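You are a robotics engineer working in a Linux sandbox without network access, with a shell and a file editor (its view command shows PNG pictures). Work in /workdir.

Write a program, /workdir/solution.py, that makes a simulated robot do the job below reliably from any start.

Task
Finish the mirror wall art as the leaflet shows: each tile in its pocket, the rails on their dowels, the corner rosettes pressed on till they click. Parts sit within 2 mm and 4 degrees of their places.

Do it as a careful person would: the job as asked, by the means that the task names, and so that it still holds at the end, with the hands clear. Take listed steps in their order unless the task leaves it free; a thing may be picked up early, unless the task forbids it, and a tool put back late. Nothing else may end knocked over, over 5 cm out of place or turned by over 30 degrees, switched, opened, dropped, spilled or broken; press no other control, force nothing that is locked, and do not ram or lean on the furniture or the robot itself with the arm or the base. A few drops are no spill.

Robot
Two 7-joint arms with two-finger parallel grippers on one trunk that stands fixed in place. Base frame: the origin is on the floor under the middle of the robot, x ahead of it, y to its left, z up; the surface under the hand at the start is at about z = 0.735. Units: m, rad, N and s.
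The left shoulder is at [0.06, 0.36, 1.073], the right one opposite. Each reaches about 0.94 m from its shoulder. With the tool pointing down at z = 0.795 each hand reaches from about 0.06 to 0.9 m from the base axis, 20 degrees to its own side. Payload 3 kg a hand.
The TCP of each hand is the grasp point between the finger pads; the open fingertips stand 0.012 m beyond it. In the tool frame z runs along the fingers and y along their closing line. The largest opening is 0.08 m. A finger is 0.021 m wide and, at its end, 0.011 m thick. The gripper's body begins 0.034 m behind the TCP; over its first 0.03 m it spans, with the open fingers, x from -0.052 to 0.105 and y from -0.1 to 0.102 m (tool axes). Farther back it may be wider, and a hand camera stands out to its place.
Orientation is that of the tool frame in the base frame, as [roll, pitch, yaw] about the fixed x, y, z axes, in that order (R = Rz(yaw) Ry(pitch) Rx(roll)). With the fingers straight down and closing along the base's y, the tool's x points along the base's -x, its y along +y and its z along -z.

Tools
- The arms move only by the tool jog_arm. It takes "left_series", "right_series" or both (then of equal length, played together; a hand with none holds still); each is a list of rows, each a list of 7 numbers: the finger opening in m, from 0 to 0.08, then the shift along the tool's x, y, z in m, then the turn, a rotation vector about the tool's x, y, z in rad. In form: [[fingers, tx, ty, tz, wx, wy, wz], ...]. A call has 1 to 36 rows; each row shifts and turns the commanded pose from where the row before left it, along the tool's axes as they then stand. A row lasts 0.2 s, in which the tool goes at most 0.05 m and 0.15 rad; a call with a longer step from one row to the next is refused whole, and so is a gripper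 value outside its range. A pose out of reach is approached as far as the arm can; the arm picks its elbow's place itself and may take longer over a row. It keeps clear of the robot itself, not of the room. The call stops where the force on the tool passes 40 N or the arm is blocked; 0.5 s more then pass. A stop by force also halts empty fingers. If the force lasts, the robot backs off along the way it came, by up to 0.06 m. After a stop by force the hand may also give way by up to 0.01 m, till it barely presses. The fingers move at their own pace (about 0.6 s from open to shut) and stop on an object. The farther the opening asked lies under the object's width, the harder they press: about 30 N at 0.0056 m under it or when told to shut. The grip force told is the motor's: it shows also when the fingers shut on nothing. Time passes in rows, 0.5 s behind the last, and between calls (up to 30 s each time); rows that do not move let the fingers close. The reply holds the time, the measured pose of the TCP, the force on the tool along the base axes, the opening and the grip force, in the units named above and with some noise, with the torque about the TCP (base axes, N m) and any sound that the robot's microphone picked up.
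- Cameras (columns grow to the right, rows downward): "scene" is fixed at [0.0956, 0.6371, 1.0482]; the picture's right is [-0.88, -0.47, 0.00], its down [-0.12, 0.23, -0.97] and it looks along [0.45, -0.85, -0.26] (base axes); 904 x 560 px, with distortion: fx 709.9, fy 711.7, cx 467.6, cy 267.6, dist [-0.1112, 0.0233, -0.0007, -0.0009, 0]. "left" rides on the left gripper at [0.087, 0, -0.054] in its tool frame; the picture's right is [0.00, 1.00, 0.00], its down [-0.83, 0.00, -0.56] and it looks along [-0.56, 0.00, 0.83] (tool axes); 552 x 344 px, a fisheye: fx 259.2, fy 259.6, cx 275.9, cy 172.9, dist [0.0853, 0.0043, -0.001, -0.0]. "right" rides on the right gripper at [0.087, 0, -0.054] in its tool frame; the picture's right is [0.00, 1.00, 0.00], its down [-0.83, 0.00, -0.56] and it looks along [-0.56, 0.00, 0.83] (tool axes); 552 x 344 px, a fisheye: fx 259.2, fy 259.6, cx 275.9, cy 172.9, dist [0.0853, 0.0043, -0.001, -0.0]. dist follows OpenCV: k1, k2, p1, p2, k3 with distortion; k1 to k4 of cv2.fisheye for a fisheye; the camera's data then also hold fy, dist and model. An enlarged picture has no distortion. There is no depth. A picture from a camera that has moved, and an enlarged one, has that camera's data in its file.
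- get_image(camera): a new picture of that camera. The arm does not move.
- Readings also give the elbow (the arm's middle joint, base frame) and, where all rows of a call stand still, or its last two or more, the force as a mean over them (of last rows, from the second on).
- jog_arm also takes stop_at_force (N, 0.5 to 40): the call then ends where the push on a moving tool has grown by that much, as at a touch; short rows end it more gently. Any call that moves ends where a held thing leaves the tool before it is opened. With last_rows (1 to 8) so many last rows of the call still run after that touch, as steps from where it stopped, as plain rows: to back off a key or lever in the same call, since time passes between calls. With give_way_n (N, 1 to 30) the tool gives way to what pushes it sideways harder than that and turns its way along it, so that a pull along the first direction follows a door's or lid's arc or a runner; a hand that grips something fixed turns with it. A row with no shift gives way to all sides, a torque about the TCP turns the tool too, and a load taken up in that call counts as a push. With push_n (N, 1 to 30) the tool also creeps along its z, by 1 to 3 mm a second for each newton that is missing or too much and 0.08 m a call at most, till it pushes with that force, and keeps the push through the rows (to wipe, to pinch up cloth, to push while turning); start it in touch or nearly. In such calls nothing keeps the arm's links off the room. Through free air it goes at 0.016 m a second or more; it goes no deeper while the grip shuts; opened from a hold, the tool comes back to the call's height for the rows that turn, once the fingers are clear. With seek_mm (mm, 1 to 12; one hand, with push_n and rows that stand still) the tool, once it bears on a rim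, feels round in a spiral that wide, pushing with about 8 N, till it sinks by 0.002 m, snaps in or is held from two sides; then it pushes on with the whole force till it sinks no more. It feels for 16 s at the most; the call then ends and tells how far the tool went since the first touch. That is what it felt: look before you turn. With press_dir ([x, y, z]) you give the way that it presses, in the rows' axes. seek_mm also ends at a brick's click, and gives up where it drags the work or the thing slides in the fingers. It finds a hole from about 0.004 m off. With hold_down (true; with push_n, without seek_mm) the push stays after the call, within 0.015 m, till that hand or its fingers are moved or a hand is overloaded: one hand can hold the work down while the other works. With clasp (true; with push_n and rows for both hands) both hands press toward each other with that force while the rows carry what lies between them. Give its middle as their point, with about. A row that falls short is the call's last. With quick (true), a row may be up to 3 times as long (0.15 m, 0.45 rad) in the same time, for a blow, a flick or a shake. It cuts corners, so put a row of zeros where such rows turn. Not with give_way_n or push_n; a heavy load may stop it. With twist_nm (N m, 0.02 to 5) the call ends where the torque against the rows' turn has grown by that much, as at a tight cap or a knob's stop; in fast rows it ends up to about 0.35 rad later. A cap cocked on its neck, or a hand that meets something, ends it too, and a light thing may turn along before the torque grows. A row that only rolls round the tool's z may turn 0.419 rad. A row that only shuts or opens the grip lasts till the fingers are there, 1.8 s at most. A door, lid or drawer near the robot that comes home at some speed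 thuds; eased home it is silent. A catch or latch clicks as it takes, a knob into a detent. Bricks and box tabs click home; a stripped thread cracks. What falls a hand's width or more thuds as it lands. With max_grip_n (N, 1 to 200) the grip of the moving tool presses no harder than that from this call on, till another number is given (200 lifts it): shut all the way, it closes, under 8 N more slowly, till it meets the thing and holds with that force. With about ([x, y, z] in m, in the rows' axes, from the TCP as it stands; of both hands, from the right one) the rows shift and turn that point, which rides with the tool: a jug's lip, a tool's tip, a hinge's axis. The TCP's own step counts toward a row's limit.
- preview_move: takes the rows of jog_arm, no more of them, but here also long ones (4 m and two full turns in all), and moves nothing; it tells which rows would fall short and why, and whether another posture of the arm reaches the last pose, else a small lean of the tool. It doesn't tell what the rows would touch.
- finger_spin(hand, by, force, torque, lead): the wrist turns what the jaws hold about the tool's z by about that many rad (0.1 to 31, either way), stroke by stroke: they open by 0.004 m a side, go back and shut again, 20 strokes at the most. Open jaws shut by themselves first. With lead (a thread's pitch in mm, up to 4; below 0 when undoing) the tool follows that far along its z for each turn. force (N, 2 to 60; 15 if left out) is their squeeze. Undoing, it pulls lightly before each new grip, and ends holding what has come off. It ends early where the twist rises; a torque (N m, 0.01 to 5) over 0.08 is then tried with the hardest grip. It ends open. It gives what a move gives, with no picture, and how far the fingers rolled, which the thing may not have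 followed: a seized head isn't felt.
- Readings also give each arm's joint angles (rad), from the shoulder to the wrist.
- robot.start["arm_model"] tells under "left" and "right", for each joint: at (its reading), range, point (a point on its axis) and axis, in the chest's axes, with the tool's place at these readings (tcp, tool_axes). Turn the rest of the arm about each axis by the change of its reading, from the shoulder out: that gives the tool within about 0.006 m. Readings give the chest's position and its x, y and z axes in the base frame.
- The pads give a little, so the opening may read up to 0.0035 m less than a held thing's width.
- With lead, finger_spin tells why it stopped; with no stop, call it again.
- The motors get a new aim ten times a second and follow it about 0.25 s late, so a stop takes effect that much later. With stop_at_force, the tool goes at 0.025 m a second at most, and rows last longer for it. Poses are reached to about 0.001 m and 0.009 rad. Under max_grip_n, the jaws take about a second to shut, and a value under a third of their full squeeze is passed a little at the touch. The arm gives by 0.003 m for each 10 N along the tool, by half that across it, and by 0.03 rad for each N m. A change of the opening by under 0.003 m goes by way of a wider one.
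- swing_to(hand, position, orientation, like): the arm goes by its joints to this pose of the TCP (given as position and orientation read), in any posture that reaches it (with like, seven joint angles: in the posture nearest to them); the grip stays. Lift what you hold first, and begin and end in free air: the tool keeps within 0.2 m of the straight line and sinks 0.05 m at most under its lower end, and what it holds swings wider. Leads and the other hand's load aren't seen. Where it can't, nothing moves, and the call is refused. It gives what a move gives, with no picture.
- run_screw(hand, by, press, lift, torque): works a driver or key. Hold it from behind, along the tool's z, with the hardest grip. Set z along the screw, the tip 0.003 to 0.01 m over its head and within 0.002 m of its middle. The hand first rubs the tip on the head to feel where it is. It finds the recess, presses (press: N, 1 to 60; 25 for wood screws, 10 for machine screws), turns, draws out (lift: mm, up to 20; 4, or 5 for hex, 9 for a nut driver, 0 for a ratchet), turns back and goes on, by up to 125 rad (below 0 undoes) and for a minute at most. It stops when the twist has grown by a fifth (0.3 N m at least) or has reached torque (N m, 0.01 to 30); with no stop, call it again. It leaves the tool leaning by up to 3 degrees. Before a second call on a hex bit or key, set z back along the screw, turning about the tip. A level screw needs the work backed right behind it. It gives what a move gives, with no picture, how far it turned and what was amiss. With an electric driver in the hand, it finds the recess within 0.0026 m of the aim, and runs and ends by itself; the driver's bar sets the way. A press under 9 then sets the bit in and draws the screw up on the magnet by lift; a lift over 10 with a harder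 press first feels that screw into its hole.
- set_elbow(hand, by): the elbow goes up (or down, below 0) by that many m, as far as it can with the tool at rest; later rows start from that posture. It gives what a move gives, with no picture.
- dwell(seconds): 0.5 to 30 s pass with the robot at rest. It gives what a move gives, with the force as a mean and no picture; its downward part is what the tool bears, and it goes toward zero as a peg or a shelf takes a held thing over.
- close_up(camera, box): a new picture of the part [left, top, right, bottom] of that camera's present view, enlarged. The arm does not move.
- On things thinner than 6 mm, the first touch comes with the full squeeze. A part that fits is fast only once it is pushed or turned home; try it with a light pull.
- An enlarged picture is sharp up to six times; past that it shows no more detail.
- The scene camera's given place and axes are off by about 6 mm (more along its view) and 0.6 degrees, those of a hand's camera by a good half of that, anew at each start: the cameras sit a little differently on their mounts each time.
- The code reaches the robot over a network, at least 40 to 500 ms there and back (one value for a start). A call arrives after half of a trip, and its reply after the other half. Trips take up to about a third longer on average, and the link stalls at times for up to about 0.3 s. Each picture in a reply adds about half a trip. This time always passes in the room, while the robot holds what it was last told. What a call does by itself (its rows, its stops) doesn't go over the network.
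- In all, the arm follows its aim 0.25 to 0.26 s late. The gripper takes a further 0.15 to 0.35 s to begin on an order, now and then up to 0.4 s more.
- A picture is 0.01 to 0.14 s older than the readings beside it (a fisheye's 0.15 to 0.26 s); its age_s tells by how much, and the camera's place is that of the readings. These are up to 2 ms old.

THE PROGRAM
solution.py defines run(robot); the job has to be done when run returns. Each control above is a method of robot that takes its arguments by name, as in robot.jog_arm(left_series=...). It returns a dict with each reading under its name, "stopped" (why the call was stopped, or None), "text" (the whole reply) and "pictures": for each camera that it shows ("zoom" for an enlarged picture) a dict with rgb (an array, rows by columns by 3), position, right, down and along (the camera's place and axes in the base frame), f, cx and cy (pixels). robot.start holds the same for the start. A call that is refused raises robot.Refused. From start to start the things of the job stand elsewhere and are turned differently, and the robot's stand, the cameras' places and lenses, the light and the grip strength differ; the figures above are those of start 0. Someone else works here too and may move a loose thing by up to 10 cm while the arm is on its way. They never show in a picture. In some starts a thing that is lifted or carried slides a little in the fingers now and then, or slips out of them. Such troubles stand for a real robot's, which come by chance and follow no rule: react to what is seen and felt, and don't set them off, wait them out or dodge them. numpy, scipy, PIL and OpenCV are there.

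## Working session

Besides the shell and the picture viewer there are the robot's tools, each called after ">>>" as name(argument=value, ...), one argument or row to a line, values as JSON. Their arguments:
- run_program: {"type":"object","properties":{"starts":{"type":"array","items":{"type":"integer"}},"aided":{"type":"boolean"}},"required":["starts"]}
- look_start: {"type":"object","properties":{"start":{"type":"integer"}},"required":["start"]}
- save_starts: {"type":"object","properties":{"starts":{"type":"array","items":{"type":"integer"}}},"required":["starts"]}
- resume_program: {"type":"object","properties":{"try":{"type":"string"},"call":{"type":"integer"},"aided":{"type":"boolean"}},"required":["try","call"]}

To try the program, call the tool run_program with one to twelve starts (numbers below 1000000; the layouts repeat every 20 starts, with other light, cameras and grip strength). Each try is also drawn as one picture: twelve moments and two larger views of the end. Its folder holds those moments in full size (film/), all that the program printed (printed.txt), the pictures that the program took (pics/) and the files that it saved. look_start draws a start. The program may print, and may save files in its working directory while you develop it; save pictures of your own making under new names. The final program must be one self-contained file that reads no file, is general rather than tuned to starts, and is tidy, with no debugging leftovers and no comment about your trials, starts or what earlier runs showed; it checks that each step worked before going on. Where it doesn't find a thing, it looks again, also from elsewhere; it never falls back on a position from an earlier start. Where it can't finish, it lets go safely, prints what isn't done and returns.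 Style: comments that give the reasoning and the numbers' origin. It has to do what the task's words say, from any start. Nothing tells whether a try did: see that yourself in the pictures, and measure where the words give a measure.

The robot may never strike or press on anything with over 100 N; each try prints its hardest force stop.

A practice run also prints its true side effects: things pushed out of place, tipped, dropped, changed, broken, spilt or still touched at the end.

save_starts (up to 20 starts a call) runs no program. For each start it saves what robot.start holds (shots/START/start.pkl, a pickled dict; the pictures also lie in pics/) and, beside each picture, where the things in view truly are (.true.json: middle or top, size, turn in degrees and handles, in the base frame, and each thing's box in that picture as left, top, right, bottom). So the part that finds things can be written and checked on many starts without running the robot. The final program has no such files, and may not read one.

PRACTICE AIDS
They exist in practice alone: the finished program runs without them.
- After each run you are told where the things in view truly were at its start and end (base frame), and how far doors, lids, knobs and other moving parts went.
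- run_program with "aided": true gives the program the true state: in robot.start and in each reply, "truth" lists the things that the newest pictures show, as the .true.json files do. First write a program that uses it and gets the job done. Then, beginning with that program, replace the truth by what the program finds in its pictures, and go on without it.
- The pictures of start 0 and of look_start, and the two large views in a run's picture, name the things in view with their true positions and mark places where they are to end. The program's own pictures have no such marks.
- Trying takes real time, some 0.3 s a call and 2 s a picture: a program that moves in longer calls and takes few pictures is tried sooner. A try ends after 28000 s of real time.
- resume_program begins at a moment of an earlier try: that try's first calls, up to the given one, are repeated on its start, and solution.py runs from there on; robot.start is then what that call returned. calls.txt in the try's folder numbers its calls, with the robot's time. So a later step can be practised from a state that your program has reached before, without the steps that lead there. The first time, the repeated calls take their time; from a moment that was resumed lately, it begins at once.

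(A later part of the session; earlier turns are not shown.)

>>> run_program(
  starts=[22,24,25,26,27,29,31,32,33,34,35,36],
  aided=true,
)

```text
start 22: the program ran to its end; ended at 80 s after 59 calls; force stops 0; side effects: none; picture: runs/011_start22/film.png
truly, at the start (base frame, m): painted art panel middle [0.52, -0.246, 0.745], turned -91.0 degrees; gold mirror tile middle [0.56, 0.038, 0.742], turned 77.0 degrees; black mirror tile middle [0.526, 0.158, 0.742], turned -17.0 degrees; silver mirror tile middle [0.743, 0.126, 0.742], turned 119.0 degrees; silver mirror tile middle [0.409, 0.055, 0.742], turned 97.0 degrees; gold mirror tile middle [0.415, 0.238, 0.742], turned -152.0 degrees; silver mirror tile middle [0.473, 0.059, 0.742], turned -129.0 degrees; black mirror tile middle [0.709, -0.053, 0.742], turned 150.0 degrees; black mirror tile middle [0.39, 0.152, 0.742], turned 126.0 degrees; silver mirror tile middle [0.732, 0.06, 0.742], turned -153.0 degrees; gold mirror tile middle [0.45, -0.041, 0.742], turned -28.0 degrees; long frame rail middle [0.532, -0.424, 0.746], turned 0.0 degrees; long frame rail middle [0.567, -0.473, 0.746], turned -5.0 degrees; short frame rail middle [0.546, -0.556, 0.746], turned 0.0 degrees; short frame rail middle [0.539, -0.612, 0.746], turned 8.0 degrees; corner rosette middle [0.639, 0.024, 0.754], turned 89.0 degrees
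truly, at the end (base frame, m): painted art panel middle [0.52, -0.246, 0.745], turned -91.0 degrees; gold mirror tile middle [0.56, 0.038, 0.742], turned 77.0 degrees; black mirror tile middle [0.526, 0.158, 0.742], turned -17.0 degrees; silver mirror tile middle [0.743, 0.126, 0.742], turned 119.0 degrees; silver mirror tile middle [0.409, 0.055, 0.742], turned 97.0 degrees; gold mirror tile middle [0.415, 0.238, 0.742], turned -152.0 degrees; silver mirror tile middle [0.473, 0.059, 0.742], turned -129.0 degrees; black mirror tile middle [0.709, -0.053, 0.742], turned 150.0 degrees; black mirror tile middle [0.39, 0.152, 0.742], turned 126.0 degrees; silver mirror tile middle [0.732, 0.06, 0.742], turned -153.0 degrees; gold mirror tile middle [0.45, -0.041, 0.742], turned -28.0 degrees; long frame rail middle [0.532, -0.424, 0.746], turned 0.0 degrees; long frame rail middle [0.567, -0.473, 0.746], turned -5.0 degrees; short frame rail middle [0.546, -0.556, 0.746], turned 0.0 degrees; short frame rail middle [0.539, -0.612, 0.746], turned 8.0 degrees; corner rosette middle [0.639, 0.024, 0.754], turned 89.0 degrees

start 24: the program ran to its end; ended at 101 s after 62 calls; force stops 0; side effects: none; picture: runs/011_start24/film.png
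truly, at the start (base frame, m): painted art panel middle [0.355, -0.243, 0.745], turned -87.0 degrees; gold mirror tile middle [0.607, 0.153, 0.742], turned 65.0 degrees; black mirror tile middle [0.513, -0.06, 0.742], turned -76.0 degrees; silver mirror tile middle [0.479, 0.216, 0.742], turned -27.0 degrees; silver mirror tile middle [0.29, 0.064, 0.742], turned 80.0 degrees; gold mirror tile middle [0.285, -0.013, 0.742], turned -89.0 degrees; silver mirror tile middle [0.417, 0.018, 0.742], turned -55.0 degrees; black mirror tile middle [0.347, 0.188, 0.742], turned -111.0 degrees; black mirror tile middle [0.505, 0.152, 0.742], turned 35.0 degrees; silver mirror tile middle [0.429, 0.164, 0.742], turned -9.0 degrees; gold mirror tile middle [0.349, -0.006, 0.742], turned -88.0 degrees; long frame rail middle [0.361, -0.434, 0.746], turned 3.0 degrees; long frame rail middle [0.422, -0.508, 0.746], turned -1.0 degrees; short frame rail middle [0.312, -0.623, 0.746], turned 3.0 degrees; short frame rail middle [0.428, -0.563, 0.746], turned 5.0 degrees; corner rosette middle [0.578, -0.104, 0.754], turned -129.0 degrees
truly, at the end (base frame, m): painted art panel middle [0.355, -0.243, 0.745], turned -87.0 degrees; gold mirror tile middle [0.607, 0.153, 0.742], turned 65.0 degrees; black mirror tile middle [0.513, -0.06, 0.742], turned -76.0 degrees; silver mirror tile middle [0.479, 0.216, 0.742], turned -27.0 degrees; silver mirror tile middle [0.29, 0.064, 0.742], turned 80.0 degrees; gold mirror tile middle [0.285, -0.013, 0.742], turned -89.0 degrees; silver mirror tile middle [0.417, 0.018, 0.742], turned -55.0 degrees; black mirror tile middle [0.347, 0.188, 0.742], turned -111.0 degrees; black mirror tile middle [0.505, 0.152, 0.742], turned 35.0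 degrees; silver mirror tile middle [0.429, 0.164, 0.742], turned -9.0 degrees; gold mirror tile middle [0.349, -0.006, 0.742], turned -88.0 degrees; long frame rail middle [0.361, -0.434, 0.746], turned 3.0 degrees; long frame rail middle [0.422, -0.508, 0.746], turned -1.0 degrees; short frame rail middle [0.312, -0.623, 0.746], turned 3.0 degrees; short frame rail middle [0.428, -0.563, 0.746], turned 5.0 degrees; corner rosette middle [0.548, -0.024, 0.754], turned -133.0 degrees

start 25: the program ran to its end; ended at 88 s after 59 calls; force stops 0; side effects: none; picture: runs/011_start25/film.png
truly, at the start (base frame, m): painted art panel middle [0.525, -0.23, 0.745], turned -90.0 degrees; gold mirror tile middle [0.656, 0.037, 0.742], turned -180.0 degrees; black mirror tile middle [0.605, 0.192, 0.742], turned -70.0 degrees; silver mirror tile middle [0.409, -0.031, 0.742], turned 23.0 degrees; silver mirror tile middle [0.421, 0.202, 0.742], turned -11.0 degrees; gold mirror tile middle [0.545, -0.018, 0.742], turned 108.0 degrees; silver mirror tile middle [0.562, 0.123, 0.742], turned 74.0 degrees; black mirror tile middle [0.428, 0.054, 0.742], turned 96.0 degrees; black mirror tile middle [0.377, -0.158, 0.742], turned 100.0 degrees; silver mirror tile middle [0.485, 0.051, 0.742], turned 82.0 degrees; gold mirror tile middle [0.714, 0.102, 0.742], turned -5.0 degrees; long frame rail middle [0.509, -0.421, 0.746], turned 3.0 degrees; long frame rail middle [0.595, -0.467, 0.746], turned -1.0 degrees; short frame rail middle [0.572, -0.512, 0.746], turned 5.0 degrees; short frame rail middle [0.505, -0.562, 0.746], turned 5.0 degrees; corner rosette middle [0.704, -0.172, 0.754], turned 40.0 degrees
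truly, at the end (base frame, m): painted art panel middle [0.525, -0.23, 0.745], turned -90.0 degrees; gold mirror tile middle [0.656, 0.037, 0.742], turned -180.0 degrees; black mirror tile middle [0.605, 0.192, 0.742], turned -70.0 degrees; silver mirror tile middle [0.409, -0.031, 0.742], turned 23.0 degrees; silver mirror tile middle [0.421, 0.202, 0.742], turned -11.0 degrees; gold mirror tile middle [0.545, -0.018, 0.742], turned 108.0 degrees; silver mirror tile middle [0.562, 0.123, 0.742], turned 74.0 degrees; black mirror tile middle [0.428, 0.054, 0.742], turned 96.0 degrees; black mirror tile middle [0.377, -0.158, 0.742], turned 100.0 degrees; silver mirror tile middle [0.485, 0.051, 0.742], turned 82.0 degrees; gold mirror tile middle [0.714, 0.102, 0.742], turned -5.0 degrees; long frame rail middle [0.509, -0.421, 0.746], turned 3.0 degrees; long frame rail middle [0.595, -0.467, 0.746], turned -1.0 degrees; short frame rail middle [0.572, -0.512, 0.746], turned 5.0 degrees; short frame rail middle [0.505, -0.562, 0.746], turned 5.0 degrees; corner rosette middle [0.704, -0.172, 0.754], turned 40.0 degrees

start 26: the program ran to its end; ended at 90 s after 59 calls; force stops 0; side effects: none; picture: runs/011_start26/film.png
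truly, at the start (base frame, m): painted art panel middle [0.34, -0.18, 0.745], turned -91.0 degrees; gold mirror tile middle [0.544, 0.116, 0.742], turned 153.0 degrees; black mirror tile middle [0.243, 0.05, 0.742], turned 98.0 degrees; silver mirror tile middle [0.306, 0.274, 0.742], turned 23.0 degrees; silver mirror tile middle [0.556, -0.001, 0.742], turned 83.0 degrees; gold mirror tile middle [0.319, 0.108, 0.742], turned -13.0 degrees; silver mirror tile middle [0.443, 0.021, 0.742], turned 92.0 degrees; black mirror tile middle [0.469, 0.131, 0.742], turned 178.0 degrees; black mirror tile middle [0.31, 0.021, 0.742], turned 86.0 degrees; silver mirror tile middle [0.369, 0.019, 0.742], turned -40.0 degrees; gold mirror tile middle [0.443, 0.219, 0.742], turned -136.0 degrees; long frame rail middle [0.411, -0.38, 0.746], turned 4.0 degrees; long frame rail middle [0.423, -0.436, 0.746], turned 2.0 degrees; short frame rail middle [0.392, -0.483, 0.746], turned 2.0 degrees; short frame rail middle [0.377, -0.535, 0.746], turned 9.0 degrees; corner rosette middle [0.647, 0.087, 0.754], turned 97.0 degrees
truly, at the end (base frame, m): painted art panel middle [0.34, -0.18, 0.745], turned -91.0 degrees; gold mirror tile middle [0.544, 0.116, 0.742], turned 153.0 degrees; black mirror tile middle [0.243, 0.05, 0.742], turned 98.0 degrees; silver mirror tile middle [0.306, 0.274, 0.742], turned 23.0 degrees; silver mirror tile middle [0.556, -0.001, 0.742], turned 83.0 degrees; gold mirror tile middle [0.319, 0.108, 0.742], turned -13.0 degrees; silver mirror tile middle [0.443, 0.021, 0.742], turned 92.0 degrees; black mirror tile middle [0.469, 0.131, 0.742], turned 178.0 degrees; black mirror tile middle [0.31, 0.021, 0.742], turned 86.0 degrees; silver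 mirror tile middle [0.369, 0.019, 0.742], turned -40.0 degrees; gold mirror tile middle [0.443, 0.219, 0.742], turned -136.0 degrees; long frame rail middle [0.411, -0.38, 0.746], turned 4.0 degrees; long frame rail middle [0.423, -0.436, 0.746], turned 2.0 degrees; short frame rail middle [0.392, -0.483, 0.746], turned 2.0 degrees; short frame rail middle [0.377, -0.535, 0.746], turned 9.0 degrees; corner rosette middle [0.647, 0.087, 0.754], turned 97.0 degrees

start 27: the program ran to its end; ended at 66 s after 59 calls; force stops 0; side effects: none; picture: runs/011_start27/film.png
truly, at the start (base frame, m): painted art panel middle [0.425, -0.227, 0.745], turned -84.0 degrees; gold mirror tile middle [0.592, 0.18, 0.742], turned -171.0 degrees; black mirror tile middle [0.444, 0.017, 0.742], turned -140.0 degrees; silver mirror tile middle [0.425, 0.161, 0.742], turned 29.0 degrees; silver mirror tile middle [0.306, 0.116, 0.742], turned 93.0 degrees; gold mirror tile middle [0.33, 0.034, 0.742], turned -11.0 degrees; silver mirror tile middle [0.523, 0.081, 0.742], turned 148.0 degrees; black mirror tile middle [0.536, 0.008, 0.742], turned -26.0 degrees; black mirror tile middle [0.399, 0.095, 0.742], turned 172.0 degrees; silver mirror tile middle [0.394, -0.037, 0.742], turned -174.0 degrees; gold mirror tile middle [0.701, 0.12, 0.742], turned -159.0 degrees; long frame rail middle [0.403, -0.425, 0.746], turned -3.0 degrees; long frame rail middle [0.428, -0.489, 0.746], turned 1.0 degrees; short frame rail middle [0.383, -0.528, 0.746], turned 0.0 degrees; short frame rail middle [0.441, -0.584, 0.746], turned 5.0 degrees; corner rosette middle [0.62, -0.109, 0.754], turned -26.0 degrees
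truly, at the end (base frame, m): painted art panel middle [0.425, -0.227, 0.745], turned -84.0 degrees; gold mirror tile middle [0.592, 0.18, 0.742], turned -171.0 degrees; black mirror tile middle [0.444, 0.017, 0.742], turned -140.0 degrees; silver mirror tile middle [0.425, 0.161, 0.742], turned 29.0 degrees; silver mirror tile middle [0.306, 0.116, 0.742], turned 93.0 degrees; gold mirror tile middle [0.33, 0.034, 0.742], turned -11.0 degrees; silver mirror tile middle [0.523, 0.081, 0.742], turned 148.0 degrees; black mirror tile middle [0.536, 0.008, 0.742], turned -26.0 degrees; black mirror tile middle [0.399, 0.095, 0.742], turned 172.0 degrees; silver mirror tile middle [0.394, -0.037, 0.742], turned -174.0 degrees; gold mirror tile middle [0.701, 0.12, 0.742], turned -159.0 degrees; long frame rail middle [0.403, -0.425, 0.746], turned -3.0 degrees; long frame rail middle [0.428, -0.489, 0.746], turned 1.0 degrees; short frame rail middle [0.383, -0.528, 0.746], turned 0.0 degrees; short frame rail middle [0.441, -0.584, 0.746], turned 5.0 degrees; corner rosette middle [0.62, -0.109, 0.754], turned -26.0 degrees

start 29: the program ran to its end; ended at 92 s after 62 calls; force stops 0; side effects: none; picture: runs/011_start29/film.png
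truly, at the start (base frame, m): painted art panel middle [0.436, -0.238, 0.745], turned -90.0 degrees; gold mirror tile middle [0.494, 0.201, 0.742], turned -105.0 degrees; black mirror tile middle [0.5, 0.004, 0.742], turned 122.0 degrees; silver mirror tile middle [0.535, 0.131, 0.742], turned 180.0 degrees; silver mirror tile middle [0.328, 0.162, 0.742], turned -111.0 degrees; gold mirror tile middle [0.358, 0.052, 0.742], turned 98.0 degrees; silver mirror tile middle [0.433, 0.165, 0.742], turned -53.0 degrees; black mirror tile middle [0.59, 0.053, 0.742], turned 40.0 degrees; black mirror tile middle [0.558, 0.22, 0.742], turned 107.0 degrees; silver mirror tile middle [0.427, -0.029, 0.742], turned -157.0 degrees; gold mirror tile middle [0.611, -0.051, 0.742], turned 176.0 degrees; long frame rail middle [0.415, -0.421, 0.746], turned -3.0 degrees; long frame rail middle [0.421, -0.484, 0.746], turned 6.0 degrees; short frame rail middle [0.431, -0.612, 0.746], turned 177.0 degrees; short frame rail middle [0.444, -0.549, 0.746], turned 10.0 degrees; corner rosette middle [0.596, -0.128, 0.754], turned -16.0 degrees
truly, at the end (base frame, m): painted art panel middle [0.436, -0.238, 0.745], turned -90.0 degrees; gold mirror tile middle [0.494, 0.201, 0.742], turned -105.0 degrees; black mirror tile middle [0.5, 0.004, 0.742], turned 122.0 degrees; silver mirror tile middle [0.535, 0.131, 0.742], turned 180.0 degrees; silver mirror tile middle [0.328, 0.162, 0.742], turned -111.0 degrees; gold mirror tile middle [0.358, 0.052, 0.742], turned 98.0 degrees; silver mirror tile middle [0.433, 0.165, 0.742], turned -53.0 degrees; black mirror tile middle [0.59, 0.053, 0.742], turned 40.0 degrees; black mirror tile middle [0.558, 0.22, 0.742], turned 107.0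 degrees; silver mirror tile middle [0.427, -0.029, 0.742], turned -157.0 degrees; gold mirror tile middle [0.611, -0.051, 0.742], turned 176.0 degrees; long frame rail middle [0.415, -0.421, 0.746], turned -3.0 degrees; long frame rail middle [0.421, -0.484, 0.746], turned 6.0 degrees; short frame rail middle [0.431, -0.612, 0.746], turned 177.0 degrees; short frame rail middle [0.444, -0.549, 0.746], turned 10.0 degrees; corner rosette middle [0.596, -0.128, 0.754], turned -16.0 degrees

start 31: the program ran to its end; ended at 84 s after 59 calls; force stops 0; side effects: none; picture: runs/011_start31/film.png
truly, at the start (base frame, m): painted art panel middle [0.362, -0.19, 0.745], turned -88.0 degrees; gold mirror tile middle [0.416, 0.263, 0.742], turned 179.0 degrees; black mirror tile middle [0.23, 0.017, 0.742], turned -108.0 degrees; silver mirror tile middle [0.294, 0.07, 0.742], turned 92.0 degrees; silver mirror tile middle [0.354, 0.095, 0.742], turned -30.0 degrees; gold mirror tile middle [0.37, 0.176, 0.742], turned 42.0 degrees; silver mirror tile middle [0.562, 0.172, 0.742], turned 66.0 degrees; black mirror tile middle [0.567, -0.018, 0.742], turned -162.0 degrees; black mirror tile middle [0.495, 0.093, 0.742], turned 139.0 degrees; silver mirror tile middle [0.455, 0.184, 0.742], turned -91.0 degrees; gold mirror tile middle [0.643, 0.09, 0.742], turned -55.0 degrees; long frame rail middle [0.351, -0.378, 0.746], turned -1.0 degrees; long frame rail middle [0.414, -0.421, 0.746], turned 1.0 degrees; short frame rail middle [0.315, -0.48, 0.746], turned -6.0 degrees; short frame rail middle [0.314, -0.56, 0.746], turned -3.0 degrees; corner rosette middle [0.292, 0.0, 0.754], turned -1.0 degrees
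truly, at the end (base frame, m): painted art panel middle [0.362, -0.19, 0.745], turned -88.0 degrees; gold mirror tile middle [0.416, 0.263, 0.742], turned 179.0 degrees; black mirror tile middle [0.23, 0.017, 0.742], turned -108.0 degrees; silver mirror tile middle [0.294, 0.07, 0.742], turned 92.0 degrees; silver mirror tile middle [0.354, 0.095, 0.742], turned -30.0 degrees; gold mirror tile middle [0.37, 0.176, 0.742], turned 42.0 degrees; silver mirror tile middle [0.562, 0.172, 0.742], turned 66.0 degrees; black mirror tile middle [0.567, -0.018, 0.742], turned -162.0 degrees; black mirror tile middle [0.495, 0.093, 0.742], turned 139.0 degrees; silver mirror tile middle [0.455, 0.184, 0.742], turned -91.0 degrees; gold mirror tile middle [0.643, 0.09, 0.742], turned -55.0 degrees; long frame rail middle [0.351, -0.378, 0.746], turned -1.0 degrees; long frame rail middle [0.414, -0.421, 0.746], turned 1.0 degrees; short frame rail middle [0.315, -0.48, 0.746], turned -6.0 degrees; short frame rail middle [0.314, -0.56, 0.746], turned -3.0 degrees; corner rosette middle [0.292, 0.0, 0.754], turned -1.0 degrees

start 32: the program ran to its end; ended at 68 s after 59 calls; force stops 0; side effects: none; picture: runs/011_start32/film.png
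truly, at the start (base frame, m): painted art panel middle [0.345, -0.18, 0.745], turned -88.0 degrees; gold mirror tile middle [0.524, 0.176, 0.742], turned -106.0 degrees; black mirror tile middle [0.538, -0.081, 0.742], turned 26.0 degrees; silver mirror tile middle [0.444, 0.087, 0.742], turned -106.0 degrees; silver mirror tile middle [0.275, 0.3, 0.742], turned -60.0 degrees; gold mirror tile middle [0.261, 0.061, 0.742], turned 95.0 degrees; silver mirror tile middle [0.661, 0.157, 0.742], turned -107.0 degrees; black mirror tile middle [0.467, 0.227, 0.742], turned 85.0 degrees; black mirror tile middle [0.394, 0.258, 0.742], turned -169.0 degrees; silver mirror tile middle [0.374, 0.057, 0.742], turned -90.0 degrees; gold mirror tile middle [0.251, 0.215, 0.742], turned -16.0 degrees; long frame rail middle [0.37, -0.39, 0.746], turned 0.0 degrees; long frame rail middle [0.381, -0.425, 0.746], turned 0.0 degrees; short frame rail middle [0.309, -0.472, 0.746], turned -5.0 degrees; short frame rail middle [0.449, -0.521, 0.746], turned -1.0 degrees; corner rosette middle [0.377, 0.119, 0.754], turned -161.0 degrees
truly, at the end (base frame, m): painted art panel middle [0.345, -0.18, 0.745], turned -88.0 degrees; gold mirror tile middle [0.524, 0.176, 0.742], turned -106.0 degrees; black mirror tile middle [0.538, -0.081, 0.742], turned 26.0 degrees; silver mirror tile middle [0.444, 0.087, 0.742], turned -106.0 degrees; silver mirror tile middle [0.275, 0.3, 0.742], turned -60.0 degrees; gold mirror tile middle [0.261, 0.061, 0.742], turned 95.0 degrees; silver mirror tile middle [0.661, 0.157, 0.742], turned -107.0 degrees; black mirror tile middle [0.467, 0.227, 0.742], turned 85.0 degrees; black mirror tile middle [0.394, 0.258, 0.742], turned -169.0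 degrees; silver mirror tile middle [0.374, 0.057, 0.742], turned -90.0 degrees; gold mirror tile middle [0.251, 0.215, 0.742], turned -16.0 degrees; long frame rail middle [0.37, -0.39, 0.746], turned 0.0 degrees; long frame rail middle [0.381, -0.425, 0.746], turned 0.0 degrees; short frame rail middle [0.309, -0.472, 0.746], turned -5.0 degrees; short frame rail middle [0.449, -0.521, 0.746], turned -1.0 degrees; corner rosette middle [0.377, 0.119, 0.754], turned -161.0 degrees

start 33: the program ran to its end; ended at 69 s after 59 calls; force stops 0; side effects: none; picture: runs/011_start33/film.png
truly, at the start (base frame, m): painted art panel middle [0.35, -0.175, 0.745], turned -90.0 degrees; gold mirror tile middle [0.44, 0.011, 0.742], turned -24.0 degrees; black mirror tile middle [0.506, -0.19, 0.742], turned -10.0 degrees; silver mirror tile middle [0.538, 0.116, 0.742], turned -132.0 degrees; silver mirror tile middle [0.26, 0.1, 0.742], turned 66.0 degrees; gold mirror tile middle [0.444, 0.065, 0.742], turned 2.0 degrees; silver mirror tile middle [0.334, 0.17, 0.742], turned -150.0 degrees; black mirror tile middle [0.598, 0.19, 0.742], turned 86.0 degrees; black mirror tile middle [0.282, 0.276, 0.742], turned 109.0 degrees; silver mirror tile middle [0.356, 0.052, 0.742], turned -150.0 degrees; gold mirror tile middle [0.413, 0.231, 0.742], turned 173.0 degrees; long frame rail middle [0.383, -0.375, 0.746], turned 5.0 degrees; long frame rail middle [0.39, -0.433, 0.746], turned 0.0 degrees; short frame rail middle [0.332, -0.488, 0.746], turned 3.0 degrees; short frame rail middle [0.381, -0.554, 0.746], turned 18.0 degrees; corner rosette middle [0.513, 0.18, 0.754], turned 3.0 degrees
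truly, at the end (base frame, m): painted art panel middle [0.35, -0.175, 0.745], turned -90.0 degrees; gold mirror tile middle [0.44, 0.011, 0.742], turned -24.0 degrees; black mirror tile middle [0.506, -0.19, 0.742], turned -10.0 degrees; silver mirror tile middle [0.538, 0.116, 0.742], turned -132.0 degrees; silver mirror tile middle [0.26, 0.1, 0.742], turned 66.0 degrees; gold mirror tile middle [0.444, 0.065, 0.742], turned 2.0 degrees; silver mirror tile middle [0.334, 0.17, 0.742], turned -150.0 degrees; black mirror tile middle [0.598, 0.19, 0.742], turned 86.0 degrees; black mirror tile middle [0.282, 0.276, 0.742], turned 109.0 degrees; silver mirror tile middle [0.356, 0.052, 0.742], turned -150.0 degrees; gold mirror tile middle [0.413, 0.231, 0.742], turned 173.0 degrees; long frame rail middle [0.383, -0.375, 0.746], turned 5.0 degrees; long frame rail middle [0.39, -0.433, 0.746], turned 0.0 degrees; short frame rail middle [0.332, -0.488, 0.746], turned 3.0 degrees; short frame rail middle [0.381, -0.554, 0.746], turned 18.0 degrees; corner rosette middle [0.513, 0.18, 0.754], turned 3.0 degrees

start 34: the program ran to its end; ended at 94 s after 62 calls; force stops 0; side effects: none; picture: runs/011_start34/film.png
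truly, at the start (base frame, m): painted art panel middle [0.375, -0.18, 0.745], turned -90.0 degrees; gold mirror tile middle [0.453, 0.253, 0.742], turned 60.0 degrees; black mirror tile middle [0.386, 0.275, 0.742], turned 78.0 degrees; silver mirror tile middle [0.242, 0.276, 0.742], turned 158.0 degrees; silver mirror tile middle [0.385, 0.103, 0.742], turned 57.0 degrees; gold mirror tile middle [0.447, 0.139, 0.742], turned 83.0 degrees; silver mirror tile middle [0.296, 0.025, 0.742], turned -168.0 degrees; black mirror tile middle [0.674, 0.097, 0.742], turned 103.0 degrees; black mirror tile middle [0.351, 0.196, 0.742], turned 1.0 degrees; silver mirror tile middle [0.426, 0.03, 0.742], turned -168.0 degrees; gold mirror tile middle [0.259, 0.106, 0.742], turned 136.0 degrees; long frame rail middle [0.392, -0.389, 0.746], turned 1.0 degrees; long frame rail middle [0.377, -0.433, 0.746], turned -1.0 degrees; short frame rail middle [0.228, -0.433, 0.746], turned -91.0 degrees; short frame rail middle [0.36, -0.516, 0.746], turned 11.0 degrees; corner rosette middle [0.575, 0.01, 0.754], turned -30.0 degrees
truly, at the end (base frame, m): painted art panel middle [0.375, -0.18, 0.745], turned -90.0 degrees; gold mirror tile middle [0.453, 0.253, 0.742], turned 60.0 degrees; black mirror tile middle [0.386, 0.275, 0.742], turned 78.0 degrees; silver mirror tile middle [0.242, 0.276, 0.742], turned 158.0 degrees; silver mirror tile middle [0.385, 0.103, 0.742], turned 57.0 degrees; gold mirror tile middle [0.447, 0.139, 0.742], turned 83.0 degrees; silver mirror tile middle [0.296, 0.025, 0.742], turned -168.0 degrees; black mirror tile middle [0.674, 0.097, 0.742], turned 103.0 degrees; black mirror tile middle [0.351, 0.196, 0.742], turned 1.0 degrees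; silver mirror tile middle [0.426, 0.03, 0.742], turned -168.0 degrees; gold mirror tile middle [0.259, 0.106, 0.742], turned 136.0 degrees; long frame rail middle [0.392, -0.389, 0.746], turned 1.0 degrees; long frame rail middle [0.377, -0.433, 0.746], turned -1.0 degrees; short frame rail middle [0.228, -0.433, 0.746], turned -91.0 degrees; short frame rail middle [0.36, -0.516, 0.746], turned 11.0 degrees; corner rosette middle [0.575, 0.01, 0.754], turned -30.0 degrees

start 35: the program ran to its end; ended at 100 s after 59 calls; force stops 0; side effects: none; picture: runs/011_start35/film.png
truly, at the start (base frame, m): painted art panel middle [0.411, -0.207, 0.745], turned -91.0 degrees; gold mirror tile middle [0.519, 0.198, 0.742], turned 128.0 degrees; black mirror tile middle [0.604, -0.288, 0.742], turned -82.0 degrees; silver mirror tile middle [0.442, 0.145, 0.742], turned 83.0 degrees; silver mirror tile middle [0.385, 0.044, 0.742], turned 87.0 degrees; gold mirror tile middle [0.327, 0.143, 0.742], turned -15.0 degrees; silver mirror tile middle [0.617, 0.028, 0.742], turned -147.0 degrees; black mirror tile middle [0.57, -0.099, 0.742], turned -104.0 degrees; black mirror tile middle [0.336, 0.243, 0.742], turned -162.0 degrees; silver mirror tile middle [0.32, -0.009, 0.742], turned 129.0 degrees; gold mirror tile middle [0.524, 0.102, 0.742], turned -117.0 degrees; long frame rail middle [0.443, -0.427, 0.746], turned -3.0 degrees; long frame rail middle [0.434, -0.472, 0.746], turned 0.0 degrees; short frame rail middle [0.44, -0.517, 0.746], turned -8.0 degrees; short frame rail middle [0.41, -0.589, 0.746], turned 0.0 degrees; corner rosette middle [0.581, -0.373, 0.754], turned 9.0 degrees
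truly, at the end (base frame, m): painted art panel middle [0.411, -0.207, 0.745], turned -91.0 degrees; gold mirror tile middle [0.519, 0.198, 0.742], turned 128.0 degrees; black mirror tile middle [0.604, -0.288, 0.742], turned -82.0 degrees; silver mirror tile middle [0.442, 0.145, 0.742], turned 83.0 degrees; silver mirror tile middle [0.385, 0.044, 0.742], turned 87.0 degrees; gold mirror tile middle [0.327, 0.143, 0.742], turned -15.0 degrees; silver mirror tile middle [0.617, 0.028, 0.742], turned -147.0 degrees; black mirror tile middle [0.57, -0.099, 0.742], turned -104.0 degrees; black mirror tile middle [0.336, 0.243, 0.742], turned -162.0 degrees; silver mirror tile middle [0.32, -0.009, 0.742], turned 129.0 degrees; gold mirror tile middle [0.524, 0.102, 0.742], turned -117.0 degrees; long frame rail middle [0.443, -0.427, 0.746], turned -3.0 degrees; long frame rail middle [0.434, -0.472, 0.746], turned 0.0 degrees; short frame rail middle [0.44, -0.517, 0.746], turned -8.0 degrees; short frame rail middle [0.41, -0.589, 0.746], turned 0.0 degrees; corner rosette middle [0.581, -0.373, 0.754], turned 9.0 degrees

start 36: the program ran to its end; ended at 85 s after 59 calls; force stops 0; side effects: none; picture: runs/011_start36/film.png
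truly, at the start (base frame, m): painted art panel middle [0.466, -0.294, 0.745], turned -92.0 degrees; gold mirror tile middle [0.498, 0.103, 0.742], turned -87.0 degrees; black mirror tile middle [0.351, -0.057, 0.742], turned 97.0 degrees; silver mirror tile middle [0.443, 0.118, 0.742], turned 118.0 degrees; silver mirror tile middle [0.562, 0.104, 0.742], turned 22.0 degrees; gold mirror tile middle [0.487, -0.028, 0.742], turned 175.0 degrees; silver mirror tile middle [0.403, 0.008, 0.742], turned 53.0 degrees; black mirror tile middle [0.742, -0.018, 0.742], turned 56.0 degrees; black mirror tile middle [0.371, 0.11, 0.742], turned -100.0 degrees; silver mirror tile middle [0.657, -0.216, 0.742], turned 120.0 degrees; gold mirror tile middle [0.361, 0.181, 0.742], turned -31.0 degrees; long frame rail middle [0.482, -0.475, 0.746], turned 0.0 degrees; long frame rail middle [0.493, -0.512, 0.746], turned 0.0 degrees; short frame rail middle [0.325, -0.483, 0.746], turned -91.0 degrees; short frame rail middle [0.429, -0.601, 0.746], turned 149.0 degrees; corner rosette middle [0.653, -0.292, 0.754], turned 134.0 degrees
truly, at the end (base frame, m): painted art panel middle [0.466, -0.294, 0.745], turned -92.0 degrees; gold mirror tile middle [0.498, 0.103, 0.742], turned -87.0 degrees; black mirror tile middle [0.351, -0.057, 0.742], turned 97.0 degrees; silver mirror tile middle [0.443, 0.118, 0.742], turned 118.0 degrees; silver mirror tile middle [0.562, 0.104, 0.742], turned 22.0 degrees; gold mirror tile middle [0.487, -0.028, 0.742], turned 175.0 degrees; silver mirror tile middle [0.403, 0.008, 0.742], turned 53.0 degrees; black mirror tile middle [0.742, -0.018, 0.742], turned 56.0 degrees; black mirror tile middle [0.371, 0.11, 0.742], turned -100.0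 degrees; silver mirror tile middle [0.657, -0.216, 0.742], turned 120.0 degrees; gold mirror tile middle [0.361, 0.181, 0.742], turned -31.0 degrees; long frame rail middle [0.482, -0.475, 0.746], turned 0.0 degrees; long frame rail middle [0.493, -0.512, 0.746], turned 0.0 degrees; short frame rail middle [0.325, -0.483, 0.746], turned -91.0 degrees; short frame rail middle [0.429, -0.601, 0.746], turned 149.0 degrees; corner rosette middle [0.653, -0.292, 0.754], turned 134.0 degrees
```

```bash
cd /workdir && ls dev runs && cat dev/base.py
```

```text
dev:
ba.py
ba2.py
base.py
geo.py
geo2.py
geo3.py
geo4.py
m0.png
m12.png
m6.png
mont.py
obs.pkl
panel_ortho.png
pockets.pkl
sv.py
t.png
t2.png
views.pkl

runs:
002_start1
003_start0
004_start0
005_start0
006_start0
006_start1
006_start3
006_start8
007_start0
008_start1
008_start8
009_start1
010_start10
011_start22
011_start24
011_start25
011_start26
011_start27
011_start29
011_start31
011_start32
011_start33
011_start34
011_start35
011_start36
import numpy as np, cv2, pickle, time
from scipy.spatial.transform import Rotation as Rot
def pose(r,h):
    return np.array(r[h+'_position'],float), Rot.from_euler('xyz',r[h+'_orientation']).as_matrix()
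def down(yaw=0.,pitch=0.):
    return Rot.from_euler('z',yaw).as_matrix()@Rot.from_euler('y',pitch).as_matrix()@np.diag([-1.,1,-1])
def rows_to(p,R,p1,R1,g,step=0.045,turn=0.14):
    w=Rot.from_matrix(R.T@R1).as_rotvec()
    n=int(max(1,np.ceil(np.linalg.norm(p1-p)/step),np.ceil(np.linalg.norm(w)/turn)))
    rows=[]; Rc=R.copy()
    for i in range(n):
        rows.append([g,*(Rc.T@((p1-p)/n)),*(w/n)]); Rc=Rc@Rot.from_rotvec(w/n).as_matrix()
    return [[float(v) for v in r] for r in rows]
class X:
    def __init__(s,robot): s.r=robot; s.last=robot.start; s.log=[]
    def go(s,h,p1,R1,g=0.08,**k):
        p,R=pose(s.last,h)
        rows=rows_to(p,R,np.array(p1,float),R1,g,**{a:k.pop(a) for a in ('step','turn') if a in k})
        for i in range(0,len(rows),36):
            s.last=s.r.jog_arm(**{h+'_series':rows[i:i+36]},**k)
        p,R=pose(s.last,h)
        if 0: print('go',h,np.round(p1,4),'err mm',np.round((p-p1)*1000,1),'rot',np.round(Rot.from_matrix(R@R1.T).as_rotvec(),4),s.last['stopped'],list(s.last.get('pictures',{})),s.last['time'])
        return s.last
    def save(s,name,r):
        pickle.dump(r,open(name+'.pkl','wb'))
        for c,p in r['pictures'].items(): cv2.imwrite(f'{name}_{c}.png',p['rgb'][:,:,::-1])
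def fish(p,P):
    d=np.array(P,float)-p['position']; x,y,z=d@p['right'],d@p['down'],d@p['along']
    r=np.hypot(x,y); th=np.arctan2(r,z); k=p['dist']
    td=th*(1+k[0]*th**2+k[1]*th**4+k[2]*th**6+k[3]*th**8)
    return p['cx']+p['f']*td*x/max(r,1e-9), p['cy']+p['fy']*td*y/max(r,1e-9)
def zoom_at(x,h,P,half,name,pic):
    u,v=fish(pic,P)
    r=x.r.close_up(camera=h,box=[int(u-half),int(v-half),int(u+half),int(v+half)]); x.save(name,r)
    print(name,round(u),round(v),{k:(v if k!='rgb' else v.shape) for k,v in r['pictures']['zoom'].items() if k in('f','cx','cy')},r['text'])
CAM=np.array([0.087,0,-0.054]); 
CAMR=np.array([[0,1,0],[-0.827,0,-0.5623],[-0.5623,0,0.827]]).T
def look_pose(P,dist,yaw,pitch):
    R=down(yaw,pitch); al=R@CAMR[:,2]
    return np.array(P)-al*dist-R@CAM,R
def box_for(f,cx=275.9,cy=172.9):
    th=np.arctan(276/f); k=[0.0853,0.0043,-0.001]
    h=259.2*th*(1+k[0]*th**2)*0.88
    return [int(cx-h),int(max(0,cy-h)),int(cx+h),int(min(343,cy+h))]
```

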